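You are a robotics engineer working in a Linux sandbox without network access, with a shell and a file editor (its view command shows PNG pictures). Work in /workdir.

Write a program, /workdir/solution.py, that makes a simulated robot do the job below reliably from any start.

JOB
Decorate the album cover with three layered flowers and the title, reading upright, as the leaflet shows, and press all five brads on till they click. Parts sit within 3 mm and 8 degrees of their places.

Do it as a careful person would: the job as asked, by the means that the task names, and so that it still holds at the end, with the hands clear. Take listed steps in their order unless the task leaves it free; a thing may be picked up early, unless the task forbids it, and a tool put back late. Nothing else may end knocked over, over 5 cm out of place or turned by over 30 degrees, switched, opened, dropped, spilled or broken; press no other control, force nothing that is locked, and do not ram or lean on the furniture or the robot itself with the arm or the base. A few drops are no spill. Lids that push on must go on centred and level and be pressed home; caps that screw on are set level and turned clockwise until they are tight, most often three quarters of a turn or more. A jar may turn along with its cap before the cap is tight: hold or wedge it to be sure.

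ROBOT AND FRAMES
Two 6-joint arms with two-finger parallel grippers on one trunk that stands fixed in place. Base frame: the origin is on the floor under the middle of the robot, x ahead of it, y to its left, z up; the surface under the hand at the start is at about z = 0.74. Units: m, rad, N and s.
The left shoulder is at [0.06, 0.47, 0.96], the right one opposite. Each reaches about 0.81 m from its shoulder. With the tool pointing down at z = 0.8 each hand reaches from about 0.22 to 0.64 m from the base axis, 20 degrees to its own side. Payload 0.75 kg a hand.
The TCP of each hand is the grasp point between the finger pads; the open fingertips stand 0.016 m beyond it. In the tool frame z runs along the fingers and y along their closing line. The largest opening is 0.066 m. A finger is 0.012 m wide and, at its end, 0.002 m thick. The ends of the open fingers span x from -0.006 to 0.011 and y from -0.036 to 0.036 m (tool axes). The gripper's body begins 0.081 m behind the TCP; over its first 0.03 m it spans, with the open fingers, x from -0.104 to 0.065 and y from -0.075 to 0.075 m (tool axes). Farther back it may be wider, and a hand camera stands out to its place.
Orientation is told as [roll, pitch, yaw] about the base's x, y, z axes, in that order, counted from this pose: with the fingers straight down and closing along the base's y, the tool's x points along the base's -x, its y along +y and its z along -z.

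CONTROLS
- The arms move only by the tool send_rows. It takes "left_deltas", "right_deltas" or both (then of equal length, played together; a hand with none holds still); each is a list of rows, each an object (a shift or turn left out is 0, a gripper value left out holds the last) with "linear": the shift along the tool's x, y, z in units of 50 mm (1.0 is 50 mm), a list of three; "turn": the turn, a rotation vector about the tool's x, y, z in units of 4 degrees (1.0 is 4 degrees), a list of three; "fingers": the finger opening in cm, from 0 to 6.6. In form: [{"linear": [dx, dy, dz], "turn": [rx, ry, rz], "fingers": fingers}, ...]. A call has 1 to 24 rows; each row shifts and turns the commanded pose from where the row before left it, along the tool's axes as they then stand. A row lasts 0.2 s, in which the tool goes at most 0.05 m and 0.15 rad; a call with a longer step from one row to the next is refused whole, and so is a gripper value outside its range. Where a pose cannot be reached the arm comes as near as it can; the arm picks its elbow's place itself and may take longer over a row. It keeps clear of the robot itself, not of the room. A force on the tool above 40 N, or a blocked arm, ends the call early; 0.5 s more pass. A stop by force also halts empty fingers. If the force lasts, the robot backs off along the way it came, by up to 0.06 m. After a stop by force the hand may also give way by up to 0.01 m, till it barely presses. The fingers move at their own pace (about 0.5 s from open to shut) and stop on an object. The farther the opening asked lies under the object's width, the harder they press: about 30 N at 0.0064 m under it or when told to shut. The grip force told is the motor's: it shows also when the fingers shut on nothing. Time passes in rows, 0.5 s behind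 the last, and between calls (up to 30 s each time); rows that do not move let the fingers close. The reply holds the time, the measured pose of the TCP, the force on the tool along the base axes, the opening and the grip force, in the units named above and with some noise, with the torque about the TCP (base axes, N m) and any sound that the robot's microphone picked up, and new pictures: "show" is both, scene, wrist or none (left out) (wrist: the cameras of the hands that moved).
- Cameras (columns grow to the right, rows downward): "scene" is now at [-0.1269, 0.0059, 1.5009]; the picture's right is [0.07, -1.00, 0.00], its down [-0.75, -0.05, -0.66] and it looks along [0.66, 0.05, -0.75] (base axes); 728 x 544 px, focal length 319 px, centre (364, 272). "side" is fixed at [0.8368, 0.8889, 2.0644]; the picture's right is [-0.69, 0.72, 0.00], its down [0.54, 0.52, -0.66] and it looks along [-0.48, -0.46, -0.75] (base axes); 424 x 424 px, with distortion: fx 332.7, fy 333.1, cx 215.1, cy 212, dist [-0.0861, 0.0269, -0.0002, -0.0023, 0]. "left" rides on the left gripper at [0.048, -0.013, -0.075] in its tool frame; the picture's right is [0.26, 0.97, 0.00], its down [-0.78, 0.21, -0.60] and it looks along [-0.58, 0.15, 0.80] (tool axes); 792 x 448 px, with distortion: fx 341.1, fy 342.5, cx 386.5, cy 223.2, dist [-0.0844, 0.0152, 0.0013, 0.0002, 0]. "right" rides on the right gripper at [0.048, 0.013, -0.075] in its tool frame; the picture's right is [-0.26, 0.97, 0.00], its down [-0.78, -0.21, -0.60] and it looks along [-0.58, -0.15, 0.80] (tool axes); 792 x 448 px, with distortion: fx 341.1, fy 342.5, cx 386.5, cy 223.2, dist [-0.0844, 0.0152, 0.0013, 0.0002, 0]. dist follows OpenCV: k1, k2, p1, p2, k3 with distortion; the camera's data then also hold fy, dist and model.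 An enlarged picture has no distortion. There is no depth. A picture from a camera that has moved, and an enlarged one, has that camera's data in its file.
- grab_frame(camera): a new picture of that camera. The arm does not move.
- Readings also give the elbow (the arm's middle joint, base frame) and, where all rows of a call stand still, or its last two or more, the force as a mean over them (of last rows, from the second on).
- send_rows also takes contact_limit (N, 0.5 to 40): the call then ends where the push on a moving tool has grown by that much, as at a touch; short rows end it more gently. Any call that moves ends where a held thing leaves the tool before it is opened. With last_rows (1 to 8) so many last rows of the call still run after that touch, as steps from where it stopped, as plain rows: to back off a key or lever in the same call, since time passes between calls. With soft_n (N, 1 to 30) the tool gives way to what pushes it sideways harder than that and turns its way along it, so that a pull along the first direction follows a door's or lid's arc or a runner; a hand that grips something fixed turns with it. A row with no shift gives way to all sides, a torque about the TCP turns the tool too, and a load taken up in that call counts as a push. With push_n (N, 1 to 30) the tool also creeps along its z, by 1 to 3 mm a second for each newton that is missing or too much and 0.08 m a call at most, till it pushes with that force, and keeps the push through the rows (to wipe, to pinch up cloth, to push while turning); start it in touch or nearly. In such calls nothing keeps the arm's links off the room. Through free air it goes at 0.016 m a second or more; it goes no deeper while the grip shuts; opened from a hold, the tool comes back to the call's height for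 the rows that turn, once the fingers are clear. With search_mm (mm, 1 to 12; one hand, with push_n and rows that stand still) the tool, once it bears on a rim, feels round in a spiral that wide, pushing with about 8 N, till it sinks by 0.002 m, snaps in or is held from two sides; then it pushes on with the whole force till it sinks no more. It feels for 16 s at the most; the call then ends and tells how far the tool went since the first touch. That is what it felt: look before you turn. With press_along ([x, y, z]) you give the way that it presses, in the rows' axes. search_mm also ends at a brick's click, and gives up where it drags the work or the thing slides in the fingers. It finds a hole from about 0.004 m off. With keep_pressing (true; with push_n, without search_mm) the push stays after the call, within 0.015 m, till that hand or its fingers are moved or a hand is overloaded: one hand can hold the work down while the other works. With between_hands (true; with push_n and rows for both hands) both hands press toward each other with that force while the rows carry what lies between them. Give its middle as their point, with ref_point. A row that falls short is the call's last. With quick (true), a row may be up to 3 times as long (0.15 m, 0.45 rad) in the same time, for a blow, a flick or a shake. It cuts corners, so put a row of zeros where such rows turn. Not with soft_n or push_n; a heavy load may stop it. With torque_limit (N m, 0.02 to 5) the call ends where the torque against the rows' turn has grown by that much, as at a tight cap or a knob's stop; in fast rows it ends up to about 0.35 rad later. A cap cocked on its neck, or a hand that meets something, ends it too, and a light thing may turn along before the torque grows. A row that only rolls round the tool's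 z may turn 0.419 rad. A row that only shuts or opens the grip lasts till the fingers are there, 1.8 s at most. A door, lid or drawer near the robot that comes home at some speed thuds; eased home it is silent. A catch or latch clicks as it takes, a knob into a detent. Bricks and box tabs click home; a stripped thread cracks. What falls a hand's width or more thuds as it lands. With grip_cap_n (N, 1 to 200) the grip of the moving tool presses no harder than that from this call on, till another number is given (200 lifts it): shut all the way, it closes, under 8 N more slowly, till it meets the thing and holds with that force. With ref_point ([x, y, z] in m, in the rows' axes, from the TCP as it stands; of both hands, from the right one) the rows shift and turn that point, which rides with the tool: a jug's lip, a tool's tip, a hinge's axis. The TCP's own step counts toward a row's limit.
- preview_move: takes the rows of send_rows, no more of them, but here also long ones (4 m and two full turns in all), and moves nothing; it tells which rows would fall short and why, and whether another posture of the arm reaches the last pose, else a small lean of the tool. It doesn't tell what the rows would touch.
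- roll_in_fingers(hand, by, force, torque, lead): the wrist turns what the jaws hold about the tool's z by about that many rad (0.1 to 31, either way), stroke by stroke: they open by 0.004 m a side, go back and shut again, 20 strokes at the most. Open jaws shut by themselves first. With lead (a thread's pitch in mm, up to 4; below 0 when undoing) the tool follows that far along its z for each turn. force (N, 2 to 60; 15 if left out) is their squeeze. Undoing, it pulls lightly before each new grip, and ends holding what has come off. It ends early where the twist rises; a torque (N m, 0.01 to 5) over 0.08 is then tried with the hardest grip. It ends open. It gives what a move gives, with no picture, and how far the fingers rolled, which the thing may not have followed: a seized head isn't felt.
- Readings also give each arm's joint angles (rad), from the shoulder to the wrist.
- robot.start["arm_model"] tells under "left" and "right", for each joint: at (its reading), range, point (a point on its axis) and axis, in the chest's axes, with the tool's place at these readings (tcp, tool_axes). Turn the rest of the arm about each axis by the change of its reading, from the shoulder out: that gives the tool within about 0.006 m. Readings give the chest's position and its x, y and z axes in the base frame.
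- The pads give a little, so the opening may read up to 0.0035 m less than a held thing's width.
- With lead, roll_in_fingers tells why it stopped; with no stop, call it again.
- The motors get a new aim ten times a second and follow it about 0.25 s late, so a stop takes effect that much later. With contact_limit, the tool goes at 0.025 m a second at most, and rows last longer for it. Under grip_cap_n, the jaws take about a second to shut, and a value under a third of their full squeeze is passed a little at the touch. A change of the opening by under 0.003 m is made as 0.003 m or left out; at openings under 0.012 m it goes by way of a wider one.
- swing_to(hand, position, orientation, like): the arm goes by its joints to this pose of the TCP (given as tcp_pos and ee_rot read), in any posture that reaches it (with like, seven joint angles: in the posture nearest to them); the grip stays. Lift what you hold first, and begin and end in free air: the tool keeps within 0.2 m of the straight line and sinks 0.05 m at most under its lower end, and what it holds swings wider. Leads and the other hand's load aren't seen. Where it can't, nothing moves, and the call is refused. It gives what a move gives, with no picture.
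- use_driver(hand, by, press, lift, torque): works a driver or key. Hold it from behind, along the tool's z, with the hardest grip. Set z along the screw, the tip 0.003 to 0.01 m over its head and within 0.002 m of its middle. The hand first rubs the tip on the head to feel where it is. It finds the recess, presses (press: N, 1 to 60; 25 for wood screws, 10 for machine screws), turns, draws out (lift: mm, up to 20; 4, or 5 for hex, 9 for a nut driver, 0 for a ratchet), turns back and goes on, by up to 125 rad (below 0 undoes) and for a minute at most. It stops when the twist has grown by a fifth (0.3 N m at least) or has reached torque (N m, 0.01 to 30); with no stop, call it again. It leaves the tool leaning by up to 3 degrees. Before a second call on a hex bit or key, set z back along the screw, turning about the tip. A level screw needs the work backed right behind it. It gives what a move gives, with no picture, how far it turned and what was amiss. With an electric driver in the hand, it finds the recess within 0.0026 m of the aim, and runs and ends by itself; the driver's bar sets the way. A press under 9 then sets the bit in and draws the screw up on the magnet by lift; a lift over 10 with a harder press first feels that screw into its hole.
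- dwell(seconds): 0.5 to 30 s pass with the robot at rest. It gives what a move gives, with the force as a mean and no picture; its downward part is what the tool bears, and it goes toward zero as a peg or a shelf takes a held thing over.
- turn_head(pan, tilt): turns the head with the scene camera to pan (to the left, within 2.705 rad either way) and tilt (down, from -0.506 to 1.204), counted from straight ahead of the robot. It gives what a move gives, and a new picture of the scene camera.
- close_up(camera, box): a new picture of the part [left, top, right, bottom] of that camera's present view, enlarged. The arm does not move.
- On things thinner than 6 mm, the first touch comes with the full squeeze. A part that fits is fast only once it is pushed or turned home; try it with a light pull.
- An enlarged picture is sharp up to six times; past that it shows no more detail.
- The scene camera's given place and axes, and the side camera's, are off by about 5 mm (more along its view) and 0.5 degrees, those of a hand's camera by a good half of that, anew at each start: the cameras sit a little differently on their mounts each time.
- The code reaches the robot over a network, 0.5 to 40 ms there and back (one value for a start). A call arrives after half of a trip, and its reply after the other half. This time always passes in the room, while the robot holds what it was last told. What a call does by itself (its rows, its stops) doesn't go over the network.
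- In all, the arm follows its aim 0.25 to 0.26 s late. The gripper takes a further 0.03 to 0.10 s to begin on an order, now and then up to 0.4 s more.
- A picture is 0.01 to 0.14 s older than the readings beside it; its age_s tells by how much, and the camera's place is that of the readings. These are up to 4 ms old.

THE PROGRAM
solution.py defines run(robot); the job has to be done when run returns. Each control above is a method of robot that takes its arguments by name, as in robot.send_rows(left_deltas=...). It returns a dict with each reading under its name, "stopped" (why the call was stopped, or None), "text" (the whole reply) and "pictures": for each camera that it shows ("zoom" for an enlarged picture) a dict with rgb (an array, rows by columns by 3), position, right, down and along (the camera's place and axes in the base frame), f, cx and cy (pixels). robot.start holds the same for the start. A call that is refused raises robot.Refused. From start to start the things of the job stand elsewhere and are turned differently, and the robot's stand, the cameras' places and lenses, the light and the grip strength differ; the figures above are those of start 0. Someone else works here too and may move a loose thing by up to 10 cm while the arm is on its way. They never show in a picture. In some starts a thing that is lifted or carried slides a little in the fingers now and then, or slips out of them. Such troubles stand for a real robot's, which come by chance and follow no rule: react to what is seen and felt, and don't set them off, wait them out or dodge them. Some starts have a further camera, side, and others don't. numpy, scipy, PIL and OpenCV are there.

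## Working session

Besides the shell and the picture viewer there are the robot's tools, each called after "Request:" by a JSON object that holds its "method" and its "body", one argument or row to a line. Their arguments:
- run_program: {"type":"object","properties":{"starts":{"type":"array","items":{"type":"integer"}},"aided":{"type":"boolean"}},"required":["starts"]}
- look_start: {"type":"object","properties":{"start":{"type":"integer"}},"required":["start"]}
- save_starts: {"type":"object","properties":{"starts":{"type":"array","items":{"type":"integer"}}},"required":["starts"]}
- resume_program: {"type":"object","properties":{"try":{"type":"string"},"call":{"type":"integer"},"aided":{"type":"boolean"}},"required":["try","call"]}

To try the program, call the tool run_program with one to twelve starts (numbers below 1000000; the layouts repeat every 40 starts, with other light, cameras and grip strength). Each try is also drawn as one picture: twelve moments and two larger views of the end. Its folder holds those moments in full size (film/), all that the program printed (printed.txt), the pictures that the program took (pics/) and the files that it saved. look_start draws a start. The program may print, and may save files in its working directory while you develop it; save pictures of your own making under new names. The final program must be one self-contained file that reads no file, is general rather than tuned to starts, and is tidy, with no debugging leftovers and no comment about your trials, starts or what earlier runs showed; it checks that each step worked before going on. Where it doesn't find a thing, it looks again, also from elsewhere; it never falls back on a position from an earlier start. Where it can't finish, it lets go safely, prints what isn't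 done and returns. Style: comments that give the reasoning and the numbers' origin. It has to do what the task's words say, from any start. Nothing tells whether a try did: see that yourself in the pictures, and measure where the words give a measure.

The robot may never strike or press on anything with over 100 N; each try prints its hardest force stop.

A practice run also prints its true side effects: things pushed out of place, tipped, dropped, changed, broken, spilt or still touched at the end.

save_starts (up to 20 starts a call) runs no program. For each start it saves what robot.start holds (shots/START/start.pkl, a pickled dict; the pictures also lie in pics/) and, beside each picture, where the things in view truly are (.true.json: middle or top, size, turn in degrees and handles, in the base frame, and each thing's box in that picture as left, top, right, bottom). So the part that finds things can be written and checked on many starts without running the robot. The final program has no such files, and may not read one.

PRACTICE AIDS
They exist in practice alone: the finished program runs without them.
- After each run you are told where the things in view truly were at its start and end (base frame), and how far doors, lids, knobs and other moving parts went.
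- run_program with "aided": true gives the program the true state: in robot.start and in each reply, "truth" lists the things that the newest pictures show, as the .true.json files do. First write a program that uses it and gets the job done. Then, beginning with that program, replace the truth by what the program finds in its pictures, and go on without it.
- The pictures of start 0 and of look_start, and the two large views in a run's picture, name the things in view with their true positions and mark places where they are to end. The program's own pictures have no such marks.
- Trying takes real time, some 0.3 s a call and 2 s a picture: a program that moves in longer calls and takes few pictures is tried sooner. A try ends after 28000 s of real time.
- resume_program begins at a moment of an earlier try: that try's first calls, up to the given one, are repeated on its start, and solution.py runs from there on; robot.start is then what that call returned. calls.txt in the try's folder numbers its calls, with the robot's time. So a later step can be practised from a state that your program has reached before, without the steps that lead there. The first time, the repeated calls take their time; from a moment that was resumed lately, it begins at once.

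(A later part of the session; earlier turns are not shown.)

```bash
cd /workdir; cat src/f_job.py
```

```text
# ---------------------------------------------------------------------------------------------
# The job
# ---------------------------------------------------------------------------------------------

# From the leaflet: about where each flower's post is, and its colours from the bottom up.
FLOWERS = [((90, 45), ("yellow", "orange", "white")),
           ((95, -55), ("red", "pink", "yellow")),
           ((-15, 58), ("white", "brown", "teal"))]
TITLE_POSTS = [(-10, -8), (-10, -82)]
FLOWER_TIP, TITLE_TIP = 22.0, 12.0
ALLOWED_SKEW = 8.0                      # degrees, as the job says; the posts see to its 3 mm
# The higher a layer lies on the post, the less room is left for the fingertips under it.
LAYERS = {"large": Rosette(26.0, 8, (25.24, 1.03, 0.25, -0.23), grip_depth=5.5),
          "medium": Rosette(19.7, 7, (19.30, 0.79, 0, -0.14), grip_depth=5.0),
          "small": Rosette(14.1, 6, (13.80, 0.55, -0.13), grip_depth=4.5)}


# The middles of the head camera's enlarged pictures, each 210 by 260.
TILES = list(itertools.product((-70, 110), (230, 0, -230)))
# What the head camera cannot see is most likely right behind the board's far edge.
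BLIND_SPOT = shift(BOARD_HALF[X], -200, 0)


def try_in_turn(step, *choices):
    """Try a step with one choice of arguments after the other, until it works."""
    for arguments in choices[:-1]:
        try:
            return step(*arguments)
        except Trouble as trouble:
            print(f"Looking again: {trouble}.")
    return step(*choices[-1])


class Job:
    def __init__(self, robot):
        self.robot = robot
        self.arms = [Arm(robot, hand) for hand in ("left", "right")]
        self.board = self.map = self.overview = None
        self.parts, self.posts = [], []

    # ----- Looking -----

    def zoom(self, points):
        """An enlarged picture of the head camera that holds these points."""
        pixels, size = self.overview.project(points), self.overview.size
        half = (np.ptp(pixels, axis=0) / size).max() * size / 2
        middle = np.clip((pixels.min(0) + pixels.max(0)) / 2, half, size - half)
        box = np.r_[middle - half, middle + half].round().astype(int).tolist()
        return View(self.robot.close_up(camera="scene", box=box)["pictures"]["zoom"], self.overview.pose)

    def tiles(self):
        """The whole board and its rim, enlarged, with the arms out of the way."""
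        for arm in self.arms:
            arm.park()
        return [self.zoom(np.array(list(itertools.product((x - 105, x + 105), (y - 130, y + 130), [0]))))
                for x, y in TILES]

    def map_board(self, pan, tilt):
        """Find the board, its marks, the posts and the parts, with the head turned like this."""
        for arm in self.arms:
            arm.park()
        picture = self.robot.turn_head(pan=pan, tilt=tilt)["pictures"]["scene"]
        rough = find_board(picture)
        if rough is None:
            raise Trouble("the album cover is not to be seen")
        self.overview = View(picture, inv(rough) @ told_pose(picture))
        views = self.tiles()
        self.map = BoardMap(views)
        self.overview.pose = views[0].pose
        seen = told_pose(picture) @ inv(self.overview.pose)
        self.board = shift(*seen[:2, 3], TABLE_HEIGHT + BOARD_THICKNESS) @ turn(Z, yaw_of(seen))
        for arm in self.arms:
            arm.board = self.board
        self.list_parts(views)
        self.survey(views)

    def find_post(self, views, near, tip):
        foot = Part("post", Disc(5.65), "cream", shift(*near, COVER_TOP), tip)
        view = min(views, key=lambda view: view.off_centre(foot.place[:3, 3]))
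        found = foot.sightings(view, near, 15, [COVER_TOP])
        if not found:
            raise Trouble("a post is not where the leaflet shows it")
        self.posts.append(Block(found[0][0], 0, 0, 2.5, tip))
        return found[0][0]

    def list_parts(self, views):
        """The parts in the leaflet's order: layer by layer, then the title, then the brads."""
        self.parts, self.posts = [], []
        posts = [self.find_post(views, near, FLOWER_TIP) for near, _ in FLOWERS]
        for layer, (size, shape) in enumerate(LAYERS.items()):
            for post, (_, colours) in zip(posts, FLOWERS):
                self.parts.append(Part(f"{size} {colours[layer]} rosette", shape, colours[layer],
                                       post @ shift(0, 0, (layer + 0.5) * shape.height), FLOWER_TIP))
        left, right = (self.find_post(views, near, TITLE_TIP) for near in TITLE_POSTS)
        along = (left - right)[:3, 3]
        place = (left + right) / 2 @ turn(Z, np.arctan2(-along[X], along[Y])) @ shift(0, 0, Title.height / 2)
        self.parts.append(Part("title", Title(), "cream", place, TITLE_TIP))
        seats = ([(post @ shift(0, 0, len(LAYERS) * Rosette.height), FLOWER_TIP) for post in posts]
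                 + [(post @ shift(0, 0, Title.height), TITLE_TIP) for post in (left, right)])
        brad = Brad()
        for number, (seat, tip) in enumerate(seats, 1):
            place = seat @ shift(0, 0, Brad.height / 2)
            self.parts.append(Part(f"brad {number}", brad, "copper", place, tip))

    def is_new(self, shape, pose):
        """Whether a find is a loose part, and neither a finished one nor an empty stand."""
        if isinstance(shape, Brad) and norm(pose[:2, 3] - STANDS, axis=1).min() < 9:
            return False
        return all(apart(place, pose) >= 10 for place in self.filled_places(shape))

    def filled_places(self, shape):
        return [part.place for part in self.parts if part.done and part.shape is shape]

    def survey(self, views):
        """Find the parts that are still loose in the head camera's pictures."""
        loose = [part for part in self.parts if not part.done]
        for shape, kin in itertools.groupby(loose, lambda part: part.shape):
            kin = list(kin)
            finds = [find for part in (kin[:1] if isinstance(shape, Brad) else kin)
                     for view, middle in zip(views, TILES)
                     for find in part.sightings(view, middle, 140, [6], 8 if isinstance(shape, Brad) else 2)]
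            filled = self.filled_places(shape)
            finds = [(pose, quality, view) for pose, quality, view in distinct(finds)
                     if self.is_new(shape, pose)
                     and all(apart(view.slid(pose, place[Z, 3]), place) > 8 for place in filled)]
            # Parts of one shape share out the finds by colour, which keeps orange and brown apart.
            gaps = np.array([[part.off_colour(view, pose) - 0.02 * quality + 1e-4 * rank
                              for pose, quality, view in finds] for rank, part in enumerate(kin)])
            for part in kin:
                part.known = False
            for row, column in zip(*linear_sum_assignment(np.minimum(gaps, 0.09))):
                if gaps[row, column] < 0.09:
                    pose, _, view = finds[column]
                    kin[row].seen_at(view, pose)
        NOTE('survey', parts=[(p.name, p.pose if p.known else None, p.place) for p in self.parts], pics=[v.index for v in views], pose=views[0].pose, B=self.board)

    def look(self, arm, **options):
        """A picture from the hand at rest, matched to the map; the arm learns from it where it is."""
        arm.send([arm.aim], show="wrist", **options)
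        view = View(arm.reply["pictures"][arm.hand], arm.tool @ arm.mount)
        first = not arm.calibration.sightings
        Fingers(arm.width).hide(view, arm.pose)
        try:
            self.map.register([view], 45 if first else 11)
            before = arm.pose  # dev
            arm.sighted(view.pose)
            NOTE('look', hand=arm.hand, index=view.index, jump=(arm.pose - before)[:3, 3], cam=view.pose)
            arm.grey = view.grey
        except Trouble:
            NOTE('blind', hand=arm.hand, index=view.index)
            if first:
                raise
            view.pose, view.grey = arm.tool @ arm.mount, arm.grey   # off the map the readings must do
        return view

    def clear_way_for(self, arm):
        for other in self.arms:
            if other is not arm:
                other.park()

    def look_from_above(self, arm, spot, height):
        self.clear_way_for(arm)
        outward = arm.outward(spot)
        # For a far spot the hand leans more, which takes it farther and turns its camera outward.
        tilt = np.interp(norm(outward), (650, 750), (30, 46))
        distance = min(norm(outward), 550 + 216 * np.sin(np.radians(tilt)))
        toe = spot - outward * (1 - distance / norm(outward))
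        self.lift(arm)
        arm.travel(shift(*toe, height) @ attitude(arm.facing(spot), tilt), fingers=Arm.WIDEST)
        return self.look(arm)

    def nearest_arm(self, spot):
        return min(self.arms, key=lambda arm: norm(arm.outward(spot)))

    def calibrate(self, arm, x):
        """The first sightings, over the ferns, which unlike the grid don't repeat."""
        views = [self.look_from_above(arm, spot, height)
                 for spot, height in (((x, -50 * arm.chain.sign), 80), ((60 - x, 0), 55))]
        toe, quality = max((measure_toe(view, arm) for view in views), key=lambda fit: fit[1])
        NOTE('toe', hand=arm.hand, toe=toe, quality=quality)
        if quality < 0.5:
            raise Trouble(f"the {arm.hand} hand's fingertips are not seen")
        arm.toe = toe
        # The camera tells the fingertips' distance only roughly; a light touch on the board tells
        # it well. They touch about 1 mm before the corners that the pictures show.
        spot = free_spots(Brad(), [arm], self.blocks(None))[0] + (0, 0, 1)
        touch = shift(*spot) @ attitude(arm.facing(spot[:2]), 30)
        arm.travel(at_height(touch, HOVER), fingers=Brad.width)
        self.set_down(arm, touch)
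        view = self.look(arm)
        NOTE('touch', hand=arm.hand, miss=arm.pose[Z, 3] - spot[Z], force=arm.reply[arm.hand + '_force'])
        if abs(arm.pose[Z, 3] - spot[Z]) < 7:
            arm.toe = inv(arm.tool) @ view.slid(arm.pose, spot[Z])
        self.lift(arm)

    def locate(self, part, view, around, reach):
        """Look for the part near a pose, in a hand's picture. Tells whether it is there."""
        others = [other.pose for other in self.parts
                  if other is not part and other.shape is part.shape and other.known]
        levels = {around[Z, 3] - half_height(part.shape, around),
                  ground(around), ground(shift(20, 0, 0) @ around)}
        finds = [find for find in part.sightings(view, around[:2, 3], reach, levels, 4)
                 if self.is_new(part.shape, find[0]) and all(apart(find[0], other) > 8 for other in others)]
        if not finds and around is part.pose:       # glare, or a ground of like colour, may hide its own
            pose, quality = part.examine(view, around, expected=True)
            finds = [(pose, quality, view)] * int(quality > 0.55)
        part.known = False
        if finds:
            pose, quality = part.fit(view, finds[0][0])
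            sized, better = part.fit(view, pose, rise=3)
            hangs = part.shape.period and better > quality and sized[Z, 3] > pose[Z, 3] + 2.5
            part.seen_at(view, sized if hangs else pose)
            NOTE('found', name=part.name, pic=view.index, cam=view.pose, pose=part.pose, quality=quality, lean=float(np.degrees(np.arccos(min(1, pose[Z, Z])))), free=(sized, better))
        else:  # dev
            NOTE('missing', name=part.name, pic=view.index, cam=view.pose, pose=around)
        return part.known

    def find(self, part):
        """Look for a lost part: where it last was, then with the head, then all over with the hands."""
        last = BLIND_SPOT if part.pose is None else part.pose
        view = self.look_from_above(self.nearest_arm(last[:2, 3]), last[:2, 3], HOVER)
        if self.locate(part, view, last, 35):
            return True
        views = self.tiles()
        self.map.register(views, 5)
        self.survey(views)
        spots = np.array(list(itertools.product((150, 10, -130), (-330, -200, -70, 70, 200, 330))))
        for spot in sorted(spots, key=lambda spot: norm(spot - last[:2, 3])):
            if not part.known:
                view = self.look_from_above(self.nearest_arm(spot), spot, 80)
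                any(self.locate(part, view, shift(x, y, part.shape.height / 2), 38)
                    for x, y, _ in lattice(view.pose[:3, 3], 70, 70).reshape(-1, 3))
        return part.known

    # ----- Handling -----

    def blocks(self, moved):
        return fixtures(self.board) + self.posts + [
            Block(shift(*part.pose[:3, 3]) @ turn(Z, yaw_of(part.pose)), *part.shape.footprint,
                  part.pose[Z, 3] + half_height(part.shape, part.pose))
            for part in self.parts if part is not moved and part.known]

    def choose_brad(self, part):
        """The brads are all alike: give this post the one that is easiest to bring there."""
        def cost(brad):
            start = Station(brad.shape, brad.pose, self.arms, self.blocks(brad))
            return best_move(start, end, self.arms).cost, start.least_cost

        end = last_station(part, self.arms, self.blocks(None))
        loose = [brad for brad in self.parts if brad.shape is part.shape and brad.known and not brad.done]
        best = min(loose, key=cost, default=part)
        part.pose, part.known, best.pose, best.known = best.pose, best.known, part.pose, part.known

    def approach(self, part, plan):
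        """Plan a move and bring the hand over the part. Gives that move, and the grip as the toe's
        pose in the part's frame."""
        for _ in range(4):
            planned = part.pose
            move = plan(part, self.arms, self.blocks(part))
            if np.isinf(move.cost):
                raise Trouble(f"no hand gets at the {part.name}")
            NOTE('move', name=part.name, cost=move.cost, hand=move.arm.hand, take=move.take, put=move.put)
            arm, hover = move.arm, at_height(move.take, HOVER)
            self.clear_way_for(arm)
            if camera_below(hover):
                view = self.look_from_above(arm, planned[:2, 3], HOVER)
            else:
                arm.travel(hover, fingers=part.shape.width + 16)
                view = self.look(arm)
            if not self.locate(part, view, planned, 35):
                break
            change = twist(inv(planned) @ part.pose)
            if norm(change[:3]) < 3 and norm(change[3:]) < 0.15:
                if camera_below(hover):         # it looks far ahead, and needs the board in its view
                    arm.travel(shift(-65, 0, 0) @ hover)
                    self.look(arm)
                    arm.line(hover)
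                return move, inv(planned) @ move.take
        raise Trouble(f"the {part.name} is no longer where it was seen")

    def pick(self, arm, part, grip):
        """Take hold of the part under the hand."""
        take = part.pose @ grip
        up = part.pose[:3, Z] if part.shape.period else np.eye(3)[Z]
        clear = part.pose[Z, 3] + half_height(part.shape, part.pose) + 10 - take[Z, 3]
        arm.line(shift(*clear * up) @ take, fingers=part.shape.width + 8)
        arm.settle(shift(*(clear - 3) * up) @ take, across=2, height=5)
        arm.line(shift(*2 * up) @ take, step=3)
        arm.settle(take, across=0.9, height=0.9, patience=4)
        before = arm.pose
        view = self.look(arm, fingers=0, grip_cap_n=part.shape.squeeze)
        pose, quality = part.fit(view, shift(0, 0, max(0, arm.pose[Z, 3] - before[Z, 3])) @ part.pose)
        NOTE('gripped', name=part.name, pic=view.index, cam=view.pose, pose=pose, quality=quality, free=part.fit(view, pose, rise=3), before=before, toe=arm.pose, take=take, width=arm.width)
        if not part.held_at(arm.width):
            raise Trouble(f"the fingers have missed the {part.name}")
        arm.load = inv(arm.pose) @ pose

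    def lift(self, arm):
        if arm.pose[Z, 3] < HOVER - 10:
            arm.sink(-6)
            arm.line(at_height(arm.pose, HOVER))

    def measure_load(self, arm, part):
        """Find the part in the fingers anew: it may have slid."""
        view = self.look(arm)
        expected = arm.carried
        rise = 0 if isinstance(part.shape, Brad) else 3
        pose, quality = part.fit(view, expected, rise=rise)
        if quality < 0.6:
            trials = [expected, shift(0, 0, -rise) @ expected]
            fits = [part.fit(view, rough @ turn(Z, angle), rise=rise)
                    for rough in search(view, part.shape, part.colour, trials, 12, 1)
                    for angle in (0, -0.2, 0.2)]
            pose, quality = max([(pose, quality)] + fits, key=lambda fit: fit[1])
        NOTE('held', name=part.name, pic=view.index, cam=view.pose, pose=pose, quality=quality, free=part.fit(view, pose, rise=3), change=twist(inv(expected) @ pose)[[0, 1, 2, 5]] * (1, 1, 1, 57.3), width=arm.width, place=part.place)
        if quality < 0.4 or not part.held_at(arm.width):
            raise Trouble(f"the {part.name} does not sit in the fingers as it should")
        arm.load = inv(arm.pose) @ pose

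    def thread(self, arm, part):
        """Lower the held part's hole over the post's tip."""
        half = part.shape.height / 2
        on_tip = part.tip + half
        self.measure_load(arm, part)
        arm.line(at_height(part.goal(arm.carried), on_tip + 8) @ inv(arm.load), step=6)
        for _ in range(5):
            self.measure_load(arm, part)
            entry = at_height(part.goal(arm.carried), on_tip - 0.3) @ inv(arm.load)
            if not arm.reaches(entry):
                break
            # The title has to meet two posts at once, so it may hardly be turned.
            arm.settle(entry, across=0.55, height=2.2, angle=0.012 if isinstance(part.shape, Title) else 0.03,
                       point=apply(arm.load, (0, 0, -half)), above=4)
            above = arm.carried  # dev
            arm.sink(arm.carried[Z, 3] - on_tip + 5)
            if arm.carried[Z, 3] > on_tip - 2:
                arm.sink(6)
            NOTE('sunk', name=part.name, above=above, pose=arm.carried, place=part.place, tip=on_tip)
            self.measure_load(arm, part)
            if part.threaded(arm.carried) > 1.5 and apart(arm.carried, part.place) < 1.8:
                return
            arm.sink(-6)
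        raise Trouble(f"the {part.name} does not go onto its post")

    def lay_down(self, arm, part, level):
        """Lead a threaded part down toward this level, but keep the fingertips off the layer below."""
        goal = at_height(part.goal(arm.carried) @ inv(arm.load), level - part.shape.height / 2 + 2.5)
        if goal[Z, 3] < arm.pose[Z, 3] - 1.5:
            arm.line(goal, step=2)

    def set_down(self, arm, goal):
        """Lower the hand until its load, or a fingertip, rests lightly on the board."""
        arm.line(shift(0, 0, 8) @ goal, step=8)
        for _ in range(6):
            height = arm.pose[Z, 3]
            arm.sink(6)
            if height - arm.pose[Z, 3] < 1.5 and arm.pose[Z, 3] < goal[Z, 3] + 8:
                return

    def let_go(self, arm, part):
        # The arm eases off first, or it would jump and spin the part. That may lift it a little,
        # which a part that is only just threaded cannot afford.
        if arm.load is None or not 0 < part.threaded(arm.carried) < 4:
            arm.follow([arm.q])
        arm.load = None
        arm.send([arm.aim], fingers=arm.width + 10)
        self.lift(arm)

    def carry(self, part, move, grip):
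        """Bring a part to its place or to a spot on the way there, and look at the result."""
        arm = move.arm
        target = frame((move.put @ inv(grip))[:3, :3], move.station.pose[:3, 3])
        self.pick(arm, part, grip)
        if part.on_post():
            # It only has to be turned, clear of the layer below, which it would drag along.
            arm.sink(-3.5)
            goal = shift(*arm.carried[:3, 3]) @ turn(Z, yaw_of(target)) @ inv(arm.load)
            arm.line(at_height(goal, max(arm.pose[Z, 3], move.take[Z, 3] + 3)))
        else:
            self.lift(arm)
            arm.travel(at_height(target @ inv(arm.load), HOVER))
            if move.station.final:
                self.thread(arm, part)
                self.lay_down(arm, part, target[Z, 3])
            else:
                self.set_down(arm, target @ inv(arm.load))
        self.let_go(arm, part)
        part.pose = part.goal(target) if move.station.final else move.station.pose
        if camera_below(move.put):
            view = self.look_from_above(arm, target[:2, 3], HOVER)
        else:
            view = self.look(arm)
        self.locate(part, view, part.pose, 25)

    def press_home(self, part):
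        """Push on the head of a brad with both fingertips, harder and harder, till it clicks.

        In a grip it would slide between the fingers first. Push fits take 6 to 24 N.
        """
        move, grip = self.approach(part, best_touch)
        if not part.on_post():
            return
        # A loose brad stands 2 mm higher than a fast one, and the push draws the toe back by 1 mm.
        arm, head = move.arm, shift(0, 0, 2) @ part.pose @ grip
        toe = head @ shift(1, 0, 0)
        arm.line(shift(0, 0, 7) @ toe, step=6, fingers=PRESSING_GAP)
        arm.settle(toe, across=0.8, height=2.2, angle=0.05, above=3.5)
        arm.sink(arm.pose[Z, 3] - toe[Z, 3] + 4)
        for force in range(6, 31, 4):
            if not self.clicked():
                arm.press(head, range(force - 3, force + 1))
                NOTE('press', force=force, clicks=arm.clicks, read=arm.reply[arm.hand + '_force'], pose=arm.pose, place=part.place)
            drift = turn(Z, -yaw_of(head)) @ (arm.pose - head)
            if norm(drift[:2, 3] / (3.3, 5)) > 1:
                break                   # so far off its middle, the brad only tips and jams
        self.lift(arm)
        if not self.clicked():
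            raise Trouble(f"the {part.name} does not click")

    def clicked(self):
        """Whether a brad has clicked since the last one that was finished."""
        return any(arm.clicks for arm in self.arms)

    def free_hands(self, part):
        """After a mishap: put what is still in the fingers on a free spot, and get clear."""
        for arm in self.arms:
            if arm.load is not None:
                part.pose = arm.carried
                arm.send([arm.aim] * 8)         # time for empty fingers to shut
                if arm.width > 2 and part.threaded(part.pose) <= 0:
                    self.lift(arm)
                    spot = free_spots(part.shape, [arm], self.blocks(part))[0]
                    heading = arm.facing(spot[:2]) + 180 * camera_below(arm.pose)
                    toe = shift(*spot) @ attitude(heading, np.degrees(np.arcsin(arm.pose[Z, X])))
                    arm.travel(at_height(toe, HOVER))
                    part.pose = at_height(toe @ arm.load, spot[Z] + half_height(part.shape, part.pose))
                    self.set_down(arm, part.pose @ inv(arm.load))
            if arm.load is not None or arm.pose[Z, 3] < HOVER - 10:
                self.let_go(arm, part)

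    def install(self, part):
        """Bring a part to its place; after each mishap it is looked for afresh."""
        fastens = isinstance(part.shape, Brad)
        for arm in self.arms:
            arm.clicks, arm.mishaps = 0, []
        if fastens:
            self.choose_brad(part)
        # At first half of the skew is kept in reserve; less, each time the part has to be turned.
        skew = ALLOWED_SKEW / 2
        for _ in range(14):
            try:
                self.free_hands(part)
                if not part.known and not self.find(part):
                    break
                if fastens and part.on_post():
                    self.press_home(part)
                elif not part.in_place(skew):
                    skew = min(skew + part.on_post(), ALLOWED_SKEW)
                    self.carry(part, *self.approach(part, next_move))
            except Trouble as trouble:
                print(f"Looking again: {trouble}.")
                NOTE('trouble', text=str(trouble))
                part.known = False
                for arm in self.arms:
                    arm.mishaps.append(arm.pose)
            part.done = self.clicked() if fastens else part.in_place(skew)
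            if part.done:
                break
        self.free_hands(part)
        if not part.done:
            raise Trouble(f"the {part.name} could not be put in its place")
        part.pose, part.known = part.place, True

    def is_straight(self, part, skew):
        """Look at a rosette on its post. As its petals are shallow, a bad look is checked by a second."""
        spot = part.place[:2, 3]
        for height in (HOVER, HOVER + 15):
            view = self.look_from_above(self.nearest_arm(spot), spot, height)
            pose, quality = part.fit(view, part.examine(view, part.place, expected=True)[0])
            if quality > 0.45:
                part.seen_at(view, part.place @ turn(Z, yaw_of(pose)))
            if part.in_place(skew):
                return True
        return False

    def straighten(self, skew):
        """A jolt of the cover can spin a rosette. Turn back those that are more askew than this,
        each flower from the bottom up, because the upper layers ride along."""
        rosettes = sorted((part for part in self.parts if isinstance(part.shape, Rosette)),
                          key=lambda part: tuple(part.place[:3, 3]))
        for _ in range(3):
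            untouched = True
            for part in rosettes:
                if not self.is_straight(part, skew):
                    part.done = untouched = False
                    self.install(part)
            if untouched:
                return

    def work(self):
        try_in_turn(self.map_board, (0, 0.9), (0.3, 0.85), (-0.3, 0.85), (0, 0.7))
        for arm in reversed(self.arms):
            try_in_turn(self.calibrate, (arm, -10), (arm, 20), (arm, 50))
        # Under a brad the layers are hard to turn singly, so the check before the brads is stricter.
        for brads, skew in ((False, ALLOWED_SKEW - 2), (True, ALLOWED_SKEW)):
            for part in self.parts:
                if isinstance(part.shape, Brad) == brads:
                    self.install(part)
            try_in_turn(self.straighten, (skew,), (skew,))


def run(robot):
    job = Job(robot)
    try:
        job.work()
    except (Trouble, robot.Refused) as trouble:
        left_over = [part.name for part in job.parts if not part.done] if job.parts else ["all parts"]
        print(f"Stopped: {trouble}.")
        print("Not done:", ", ".join(left_over + ["the last check of the flowers"]))
    for arm in job.arms:
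        try:
            arm.park()
        except Trouble as trouble:
            print(f"Not parked: {trouble}.")
    job.tiles()  # dev
```

```bash
cd /workdir; cat src/d_parts.py
```

```text
# ---------------------------------------------------------------------------------------------
# Finding things by their outlines
# ---------------------------------------------------------------------------------------------

# Red, green and blue as multiples of the board's grey, which takes out light and colour cast.
COLOURS = {"white": (1.73, 1.68, 1.69), "yellow": (1.74, 1.40, 0.15), "red": (1.31, 0.37, 0.34),
           "pink": (1.73, 1.18, 1.37), "orange": (1.71, 0.87, 0.26), "brown": (1.21, 0.80, 0.49),
           "teal": (0.37, 0.83, 0.86), "cream": (1.76, 1.64, 1.46), "copper": (0.56, 0.31, 0.13),
           "black": (0.25, 0.25, 0.25)}


def colour_gap(view, colours, name, darkest=0.3):
    """How far these colours are from the named one, in the shade or light that suits best."""
    shades = np.geomspace(0.15, 3.2, 30) if name == "copper" else np.geomspace(darkest, 1.25, 20)
    light = (shades[:, None] * view.grey * COLOURS[name]) ** 2
    # What one channel has too much of spills into the others.
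    light += 0.15 * np.maximum(light.max(1, keepdims=True) - view.ceiling ** 2, 0)
    tones = np.sqrt(np.minimum(np.sqrt(light), view.ceiling) + 20, dtype=np.float32)
    seen = np.sqrt(colours + 20)
    squares = ((seen ** 2).sum(-1, keepdims=True) - 2 * seen @ tones.T) / (tones ** 2).sum(1) + 1
    return np.sqrt(np.maximum(squares.min(-1), 0))


def loop(points, slack=1.0):
    """A closed curve as rows of point, direction and slack (how inexact the edge is, 1 at best)."""
    return np.c_[points, np.roll(points, -1, 0) - np.roll(points, 1, 0), np.full(len(points), slack)]


def strokes(ends, spacing):
    """Straight edges, in the same form."""
    rows = []
    for start, end in ends:
        count = 1 + int(norm(end - start) / spacing)
        rows += [np.r_[start + (end - start) * (k + 0.5) / count, end - start, 1] for k in range(count)]
    return np.array(rows)


def silhouette(view, pose, corners, spacing):
    """The outline of a convex body as this camera sees it."""
    hull = corners[cv2.convexHull(np.float32(view.project(apply(pose, corners))), returnPoints=False)[:, 0]]
    return strokes(zip(hull, np.roll(hull, -1, 0)), spacing)


class Shape:
    """What the pictures and the hand need to know about a thing.

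    For the pictures: its `outline`, its `inner` edges, where its colour shows (`skin`), the
    `attitudes` to search for and the `period` of the yaw at which it looks the same (0: round).
    For the hand: its `width` between the fingers, the headings at which they may take it (`grips`),
    how far under its middle they may reach (`grip_depth`) and how hard they `squeeze`.
    """

    height, period, inner, attitudes = 0.0, 0, np.zeros((0, 7)), [np.eye(4)]

    def forms(self):
        return [self]


class Rosette(Shape):
    """A paper flower with a hub; at yaw 0 a petal points to the right, as in the leaflet."""

    height, squeeze = 5.0, 10           # paper: a light grip
    grips = np.arange(6, 360, 12)
    inner = np.r_[loop(ring(6.18, 2.5, 20)), loop(ring(2.53, 2.5, 20))]     # hub and hole

    def __init__(self, radius, petals, waves, grip_depth):
        """`waves` is the rim's distance from the middle, as a cosine series over one petal."""
        self.radius, self.petals, self.grip_depth = radius, petals, grip_depth
        self.period = 2 * np.pi / petals
        self.width = 1.9 * radius
        self.footprint = (0, 0, radius)
        self.skin = np.r_[ring(0.6 * radius, 1, 12), ring(0.8 * radius, 1, 12)]
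        rim = ring(1, 0, 12 * petals)
        phase = petals * np.arctan2(rim[:, X], -rim[:, Y])
        rim *= sum(wave * np.cos(k * phase) for k, wave in enumerate(waves))[:, None]
        self.rim = loop(rim, 2.0)       # no two petals are quite alike

    def outline(self, view, pose):
        return self.rim


class Title(Shape):
    """The title plate; at yaw 0 it reads upright."""

    height, width, radius, period = 4.0, 32.0, 50.0, np.pi
    grip_depth, squeeze = 2.5, 6        # it is soft
    grips = np.array([90, 270])
    attitudes = turn(Z, np.radians(np.arange(-90, 90, 5)))
    footprint = (16, 47, 0)
    skin = np.array(list(itertools.product((-12, 12), range(-42, 43, 12), [2])))

    def __init__(self, squash=1.0):
        self.corners = np.array(list(itertools.product((-1, 1), repeat=3))) * (15.9 * squash, 46.9, 2)
        self.inner = np.vstack([loop(ring(2.75, 2, 20) * (squash, 1, 1) + (0, y, 0)) for y in (-37, 37)])

    def forms(self):
        """A grip makes it narrower, and it takes a while to spring back."""
        return [Title(squash) for squash in (1, 0.975, 0.95, 0.925)]

    def outline(self, view, pose):
        return silhouette(view, pose, self.corners, 3)

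    @staticmethod
    def uprightness(view, pose):
        """Above 0 if the word reads upright in this pose: only tall letters stand out of its line."""
        points = lattice((0, 0, 2), (11, 24), 0.3)
        light = view.colours(apply(pose, points))[..., 1]
        ink = light < 0.75 * cv2.dilate(light, np.ones((9, 9), np.uint8))
        heights = points[ink & view.shows(apply(pose, points))][:, X]
        if len(heights) < 300:
            return 0.0
        return (((heights - heights.mean()) / heights.std()) ** 3).mean()


class Brad(Shape):
    """A copper cap, chamfered on top, with the hole for the post in its flat underside."""

    height, width, radius, period = 10.0, 14.0, 7.0, 0
    grip_depth, squeeze = 2.8, 25
    grips = np.arange(0, 360, 5)
    attitudes = [np.eye(4), turn(Y, np.pi), *turn(Z, np.arange(12) * np.pi / 6) @ turn(Y, -np.pi / 2)]
    footprint = (0, 0, 7)
    skin = np.r_[ring(4, 4, 8), ring(5.5, 1, 12)]

    def __init__(self, radius=6.9):
        self.corners = np.r_[ring(radius, -4.8), ring(radius, 1.5), ring(radius - 1.5, 4.8)]

    def forms(self):
        """Its blurred edge makes it look smaller on a light ground and larger on a dark one."""
        return [Brad(6.75), Brad(7.05)]

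    def outline(self, view, pose):
        return silhouette(view, pose, self.corners, 1)

    @staticmethod
    def shows_hole(view, pose):
        """Whether its upper end is darkest within the hole's circle; the head is so toward its rim."""
        shades = [view.colours(pose[:3, 3] + ring(radius, 5)).mean(1) + 10 for radius in (1.2, 1.7, 2.2, 3.2)]
        return np.percentile(np.min(shades[:3], 0), 5) < 0.96 * np.percentile(shades[3], 5)


class Disc(Shape):
    """A flat circle: the foot of a post."""

    def __init__(self, radius):
        self.radius = radius
        self.skin = ring(0.75 * radius, 0, 12)

    def outline(self, view, pose):
        return loop(ring(self.radius, 0, 40))


class Fingers(Shape):
    """The two fingers at an opening, in the toe's frame, as measured in hand pictures."""

    def __init__(self, opening):
        self.opening = opening
        self.radius = opening / 2 + 20
        self.skin = np.array([self.section(side, back).mean(0) for side in (-1, 1) for back in (6, 12, 18)])

    def section(self, side, back):
        """A finger's corners so far behind its end: inner lower, inner upper, outer upper, outer lower."""
        inner, outer = self.opening / 2 - 0.15 + 0.104 * back, self.opening / 2 + 1.4 + 0.45 * back
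        lower, upper = -0.375 * back, 10 + 0.2 * back
        return np.array([(lower, inner, back), (upper, inner, back),
                         (upper, outer, back), (lower, outer, back)]) * (1, side, -1)

    def outline(self, view, pose):
        ends = []
        for side in (-1, 1):
            end, behind = self.section(side, 0), self.section(side, 16)
            ends += [(end[0], end[1]), (end[0], behind[0]), (end[2], behind[2])]
        return strokes(ends, 0.7)

    def hide(self, view, toe):
        """Mark the pixels that the fingers cover, and a little more for their blurred edges."""
        for side in (-1, 1):
            corners = apply(toe, np.r_[self.section(side, 0), self.section(side, 70)])
            hull = cv2.convexHull(np.int32(view.project(corners).round()))
            cv2.fillConvexPoly(view.free, hull, 0)
            cv2.polylines(view.free, [hull], True, 0, 5)


def distinct(finds):
    """Of finds (pose, merit, ...) that lie together only the best, and the best of all first."""
    kept = []
    for find in sorted(finds, key=lambda find: -find[1])[:300]:
        if all(apart(find[0], other[0]) > 8 for other in kept):
            kept.append(find)
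    return kept


def search(view, shape, colour, trials, reach, count=3):
    """Likely poses: each trial pose is slid level, up to `reach`, over edges and colour that suit."""
    spacing = 0.6 if shape.radius < 10 or reach < 20 else 1.0
    border = int(shape.radius / spacing) + 12
    camera, found, layers = view.pose[:3, 3], [], {}
    for trial in trials:
        middle = trial[:3, 3]
        if tuple(middle) not in layers:
            points = lattice(middle, reach + border * spacing, spacing)
            colours, shown = cv2.GaussianBlur(view.colours(points), (0, 0), 0.6), view.shows(points)
            dx, dy = np.gradient(np.log(colours + 15), axis=(0, 1))
            # An edge's direction as a doubled angle, so that light-dark and dark-light count
            # alike; its strength levels off, so that no single hard edge decides.
            gain = shown / ((dx * dx + dy * dy).sum(-1) + 0.005)
            edges = [cv2.GaussianBlur(np.float32(layer.sum(-1) * gain), (0, 0), 1)
                     for layer in (dx * dx - dy * dy, 2 * dx * dy)]
            # White is told from the grey board by its brightness, except in the hand's shadow.
            darkest = 0.72 if colour in ("white", "cream") and not view.near else 0.3
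            likeness = np.exp(-(colour_gap(view, colours, colour, darkest) / 0.08) ** 2)
            layers[tuple(middle)] = points, *edges, np.float32(np.where(shown, likeness, 0.5))
        points, straight, slanted, likeness = layers[tuple(middle)]

        def on_plane(local):
            rays = apply(trial, local) - camera
            return (camera + rays * (middle - camera)[Z] / rays[:, Z:] - middle)[:, :2] / spacing

        def mean_over(layer, local, weights):
            kernel = np.zeros((2 * border + 1,) * 2, np.float32)
            cells = np.clip(on_plane(local).round().astype(int) + border, 0, 2 * border)
            np.add.at(kernel, tuple(cells.T), weights / len(local))
            return cv2.matchTemplate(layer, kernel, cv2.TM_CCORR)

        outline, along, _ = np.hsplit(shape.outline(view, trial), [3, 6])
        direction = on_plane(outline + 0.01 * along) - on_plane(outline)
        doubled = 2 * np.arctan2(direction[:, X], -direction[:, Y])
        score = mean_over(straight, outline, np.cos(doubled)) + mean_over(slanted, outline, np.sin(doubled))
        score *= mean_over(likeness, shape.skin, 1)
        peaks = score == cv2.dilate(score, np.ones((11, 11), np.uint8))
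        peaks &= score > max(0.03, score.max() / 4)
        found += [(frame(trial[:3, :3], points[i + border, j + border]), score[i, j])
                  for i, j in np.argwhere(peaks)]
    return [pose for pose, _ in distinct(found)[:count]]


def nearest_edges(view, pose, edges, reach):
    """For each point of an outline: the sharpest edge within `reach` mm across it.

    Gives that edge's pixel, the outline's normal in pixels per mm, and whether there is an edge.
    """
    points = apply(pose, edges[:, :3])
    pixels = view.project(points)
    normals = (view.project(apply(pose, edges[:, :3] + 0.01 * edges[:, 3:6])) - pixels)[:, ::-1] * (1, -1)
    normals /= norm(normals, axis=1, keepdims=True) + 1e-12
    scale = view.focal[0] / apply(inv(view.pose), pose[:3, 3])[Z]
    within = np.maximum(reach * scale * edges[:, 6:], 1.5)
    half = np.ceil(2 * within.max()) + 5
    steps = np.arange(-half, half + 1) / 2
    profile = view.at(pixels[:, None] + steps[:, None] * normals[:, None])
    slope = gaussian_filter1d(profile, 1.4, axis=1, order=1) / (profile.mean(1, keepdims=True) + 15)
    # A change of hue counts for more than one of brightness, which a shadow makes too.
    strength = norm(slope - 0.6 * slope.mean(-1, keepdims=True), axis=-1)
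    best = (strength * (abs(steps) <= within)).argmax(1)
    before, peak, after = (strength[np.arange(len(best)), best + k] for k in (-1, 0, 1))
    sharp = (peak > np.maximum(before, after)) & (peak > 0.009)
    offset = steps[best] + sharp * (before - after) / (4 * (before - 2 * peak + after) - 1e-12)
    return pixels + offset[:, None] * normals, normals / scale, sharp & view.shows(points)


def refine(view, shape, pose, spread, reaches=(1.5, 0.9, 0.6)):
    """Fit the shape's outline to the picture. Gives the pose and the share of it that is met."""
    def misses(trial):
        gaps = (view.project(apply(trial, edges[:, :3])) - pixels) * normals / edges[:, 6:]
        return gaps.sum(1, keepdims=True)[sharp]

    for reach in reaches:
        edges = np.r_[shape.outline(view, pose), shape.inner]
        pixels, normals, sharp = nearest_edges(view, pose, edges, reach)
        if sharp.sum() < 10:
            return pose, 0.0
        for scale in (reach / 2, reach / 3, reach / 4):
            pose = fit_pose(pose, misses, scale, spread)
    shown = view.shows(apply(pose, edges[:, :3])).sum()
    return pose, np.exp(-(misses(pose) / 0.4) ** 2).sum() / max(shown, 0.55 * len(edges))


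def coloured_share(view, shape, colour, pose):
    """The share of the outline that has this colour on its inside and another on its outside."""
    rim = view.project(apply(pose, shape.outline(view, pose)[:, :3]))
    outward = rim - view.project(pose[:3, 3])
    outward *= 3 / norm(outward, axis=1, keepdims=True)
    shown = view.at(rim - outward, view.free) * view.at(rim + outward, view.free) > 0
    inside, outside = view.at(rim - 1.5 * outward), view.at(rim + outward)
    gap_in, gap_out = colour_gap(view, np.array([inside, outside]), colour)
    differs = (gap_out > gap_in + 0.04) | (inside.sum(1) > 1.06 * outside.sum(1))
    return (shown & differs & (gap_in < 0.12)).sum() / max(shown.sum(), 0.5 * len(rim))


def measure_toe(view, arm):
    """Where the fingertips are relative to the TCP, as seen from the camera's nominal mount."""
    view.pose = arm.mount
    view.free[:] = 1
    fingers = Fingers(arm.width)
    trials = [shift(-0.55 * depth, 0, 16 + depth) for depth in range(-9, 10, 3)]   # along the view
    fits = [refine(view, fingers, pose, [2, 2, 2, 0, 0, 0])
            for trial in trials for pose in search(view, fingers, "black", [trial], 12, 1)]
    return max(fits, key=lambda fit: fit[1], default=(None, 0.0))


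def ground(pose):
    """Height of the cover, the board or the table, whichever is uppermost there."""
    if abs(pose[:2, 3] - COVER_MIDDLE).max() < COVER_HALF:
        return COVER_TOP
    return 0.0 if (abs(pose[:2, 3]) < BOARD_HALF + 1).all() else -BOARD_THICKNESS


def overturned(pose):
    """0 for a part that is upright, 1 on its side and 2 on its head."""
    return int(round(1 - pose[Z, Z]))


def half_height(shape, pose):
    return shape.radius if overturned(pose) == 1 else shape.height / 2


class Part:
    """One thing to put on the cover: what it looks like, where it is and where it belongs."""

    def __init__(self, name, shape, colour, place, tip):
        self.name, self.shape, self.colour = name, shape, colour
        self.place = place              # poses are those of a part's middle
        self.tip = tip                  # the height of its post
        self.pose = None                # where it was last seen
        self.known = False              # whether it should still be there
        self.done = False

    def fit(self, view, pose, expected=True, rise=0, lean=0):
        """The part's exact pose near this one, and how well it is met.

        Where it is `expected` the outline tells; elsewhere the colour has to suit as well. With
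        `rise` its height is fitted too, by its size, and with `lean` its slope.
        """
        spread = [2, 2, rise, lean, lean, 0.1 if self.shape.period or overturned(pose) == 1 else 0]
        pose, quality, form = max(((*refine(view, form, pose, spread), form) for form in self.shape.forms()),
                                  key=lambda fit: fit[1])
        if not expected:
            quality *= (self.off_colour(view, pose) < 0.1) * coloured_share(view, form, self.colour, pose)
        return pose, quality

    def off_colour(self, view, pose):
        skin = apply(pose, self.shape.skin)
        colours = view.colours(skin)[view.shows(skin)]
        return np.median(colour_gap(view, colours, self.colour)) if len(colours) > 4 else 1.0

    def resting(self, view, pose):
        """The pose moved along the line of sight until the part rests on what is there."""
        half = half_height(self.shape, pose)
        supports = [(self.place[Z, 3] - half, [self.place[:2, 3]], 3.5)]
        if isinstance(self.shape, Rosette):
            supports.append((STAND_TOP, STANDS, 3))
        if isinstance(self.shape, Title):
            supports.append((TITLE_REST_TOP, [TITLE_REST], 15))
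        for level, spots, within in supports:
            there = view.slid(pose, level + half)
            if norm(there[:2, 3] - spots, axis=1).min() < within:
                return there
        return next(view.slid(pose, level + half) for level in (COVER_TOP, 0, -BOARD_THICKNESS)
                    if ground(view.slid(pose, level + half)) >= level)

    def leaning(self, view, level):
        """The best fit, near a level pose, of a part that is propped up on one side."""
        fits = [(level, 0.0)]
        for slope, axis in itertools.product((0.25, 0.5, 0.75), ring(1, 0, 12)):
            trial = nudged(view.slid(level, ground(level) + 2 + 18 * slope), np.r_[0, 0, 0, slope * axis])
            trials = trial @ turn(Z, np.array([0, -0.3, 0.3]))
            for rough in search(view, self.shape, self.colour, trials, 6, 1):
                fits.append(self.fit(view, self.fit(view, rough, True, 3, 0.1)[0], False, 3, 0.1))
        return max(fits, key=lambda fit: fit[1])

    def examine(self, view, rough, expected=False):
        """The best fit at a rough find, among the ways in which such a part can lie."""
        if isinstance(self.shape, Rosette):
            trials = [rough @ turn(Z, share * self.shape.period) for share in (0, 1 / 3, -1 / 3)]
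        elif isinstance(self.shape, Brad):
            trials = [shift(*rough[:3, 3]) @ attitude for attitude in self.shape.attitudes]
        else:
            trials = [rough]
        fits = [self.fit(view, self.resting(view, trial), expected) for trial in trials]
        if isinstance(self.shape, Brad):
            if not view.near:           # from afar it is a few pixels: the hand will see how it lies
                return fits[0][0], max(quality for _, quality in fits)
            NOTE('brad', q=np.round([fits[0][1], fits[1][1], max(f[1] for f in fits[2:]), Brad.shows_hole(view, fits[1][0])], 2), at=fits[0][0][:3, 3].round(), index=view.index)
            del fits[0 if Brad.shows_hole(view, fits[1][0]) else 1]     # from above, both are round
        pose, quality = max(fits, key=lambda fit: fit[1] - 0.05 * (overturned(fit[0]) == 1))
        if self.shape.period and 0.1 < quality < 0.65:
            leaning = self.leaning(view, pose)      # a flat part that fits so badly may have fallen
            if leaning[1] > max(quality, self.fit(view, pose, False, 3)[1]) + 0.15:
                return leaning
        return pose, quality

    def seen_at(self, view, pose):
        """Keep a find. Of the poses with the same outline, take the one nearest to the last known
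        yaw, unless the title's word says otherwise."""
        if self.shape.period:
            away = yaw_of(pose) - (0 if self.pose is None else yaw_of(self.pose))
            pose = pose @ turn(Z, wrapped(away, self.shape.period) - away)
        if isinstance(self.shape, Title) and Title.uprightness(view, pose) < -0.25:
            pose = pose @ turn(Z, np.pi)
        self.pose, self.known = pose, True

    def goal(self, pose):
        """Where to bring it from this pose: a brad may stay turned as it is, a rosette by whole petals."""
        away = yaw_of(pose) - yaw_of(self.place)
        if isinstance(self.shape, Rosette):
            away -= wrapped(away, self.shape.period)
        return self.place if isinstance(self.shape, Title) else self.place @ turn(Z, away)

    def sightings(self, view, around, reach, levels, count=2):
        """Such parts within `reach` of a spot, lying at about one of these levels; the best first."""
        trials = [shift(*around[:2], level + self.shape.height / 2) @ attitude
                  for level in levels for attitude in self.shape.attitudes]
        finds = [self.examine(view, rough)
                 for rough in search(view, self.shape, self.colour, trials, reach, count)]
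        return distinct([(pose, quality, view) for pose, quality in finds if quality > 0.5])

    def threaded(self, pose):
        """How deep the post is in the part's hole; 0 or less if it is not."""
        return (apart(pose, self.place) < 3) * (self.tip + self.shape.height / 2 - pose[Z, 3])

    def on_post(self):
        return (self.known and self.pose[Z, Z] > np.cos(np.radians(6))
                and apart(self.pose, self.place) < 2.2 and abs(self.pose[Z, 3] - self.place[Z, 3]) < 2)

    def in_place(self, skew):
        """Whether it is on its post, and turned by less than so many degrees."""
        return self.on_post() and abs(yaw_of(inv(self.goal(self.pose)) @ self.pose)) < np.radians(skew)

    def held_at(self, opening):
        """Whether fingers that have shut this far are on the part; the pads give by up to 3.5 mm."""
        least = Brad.height if isinstance(self.shape, Brad) else self.shape.width
        return least - 3.5 < opening < 1.06 * self.shape.width + 1
```

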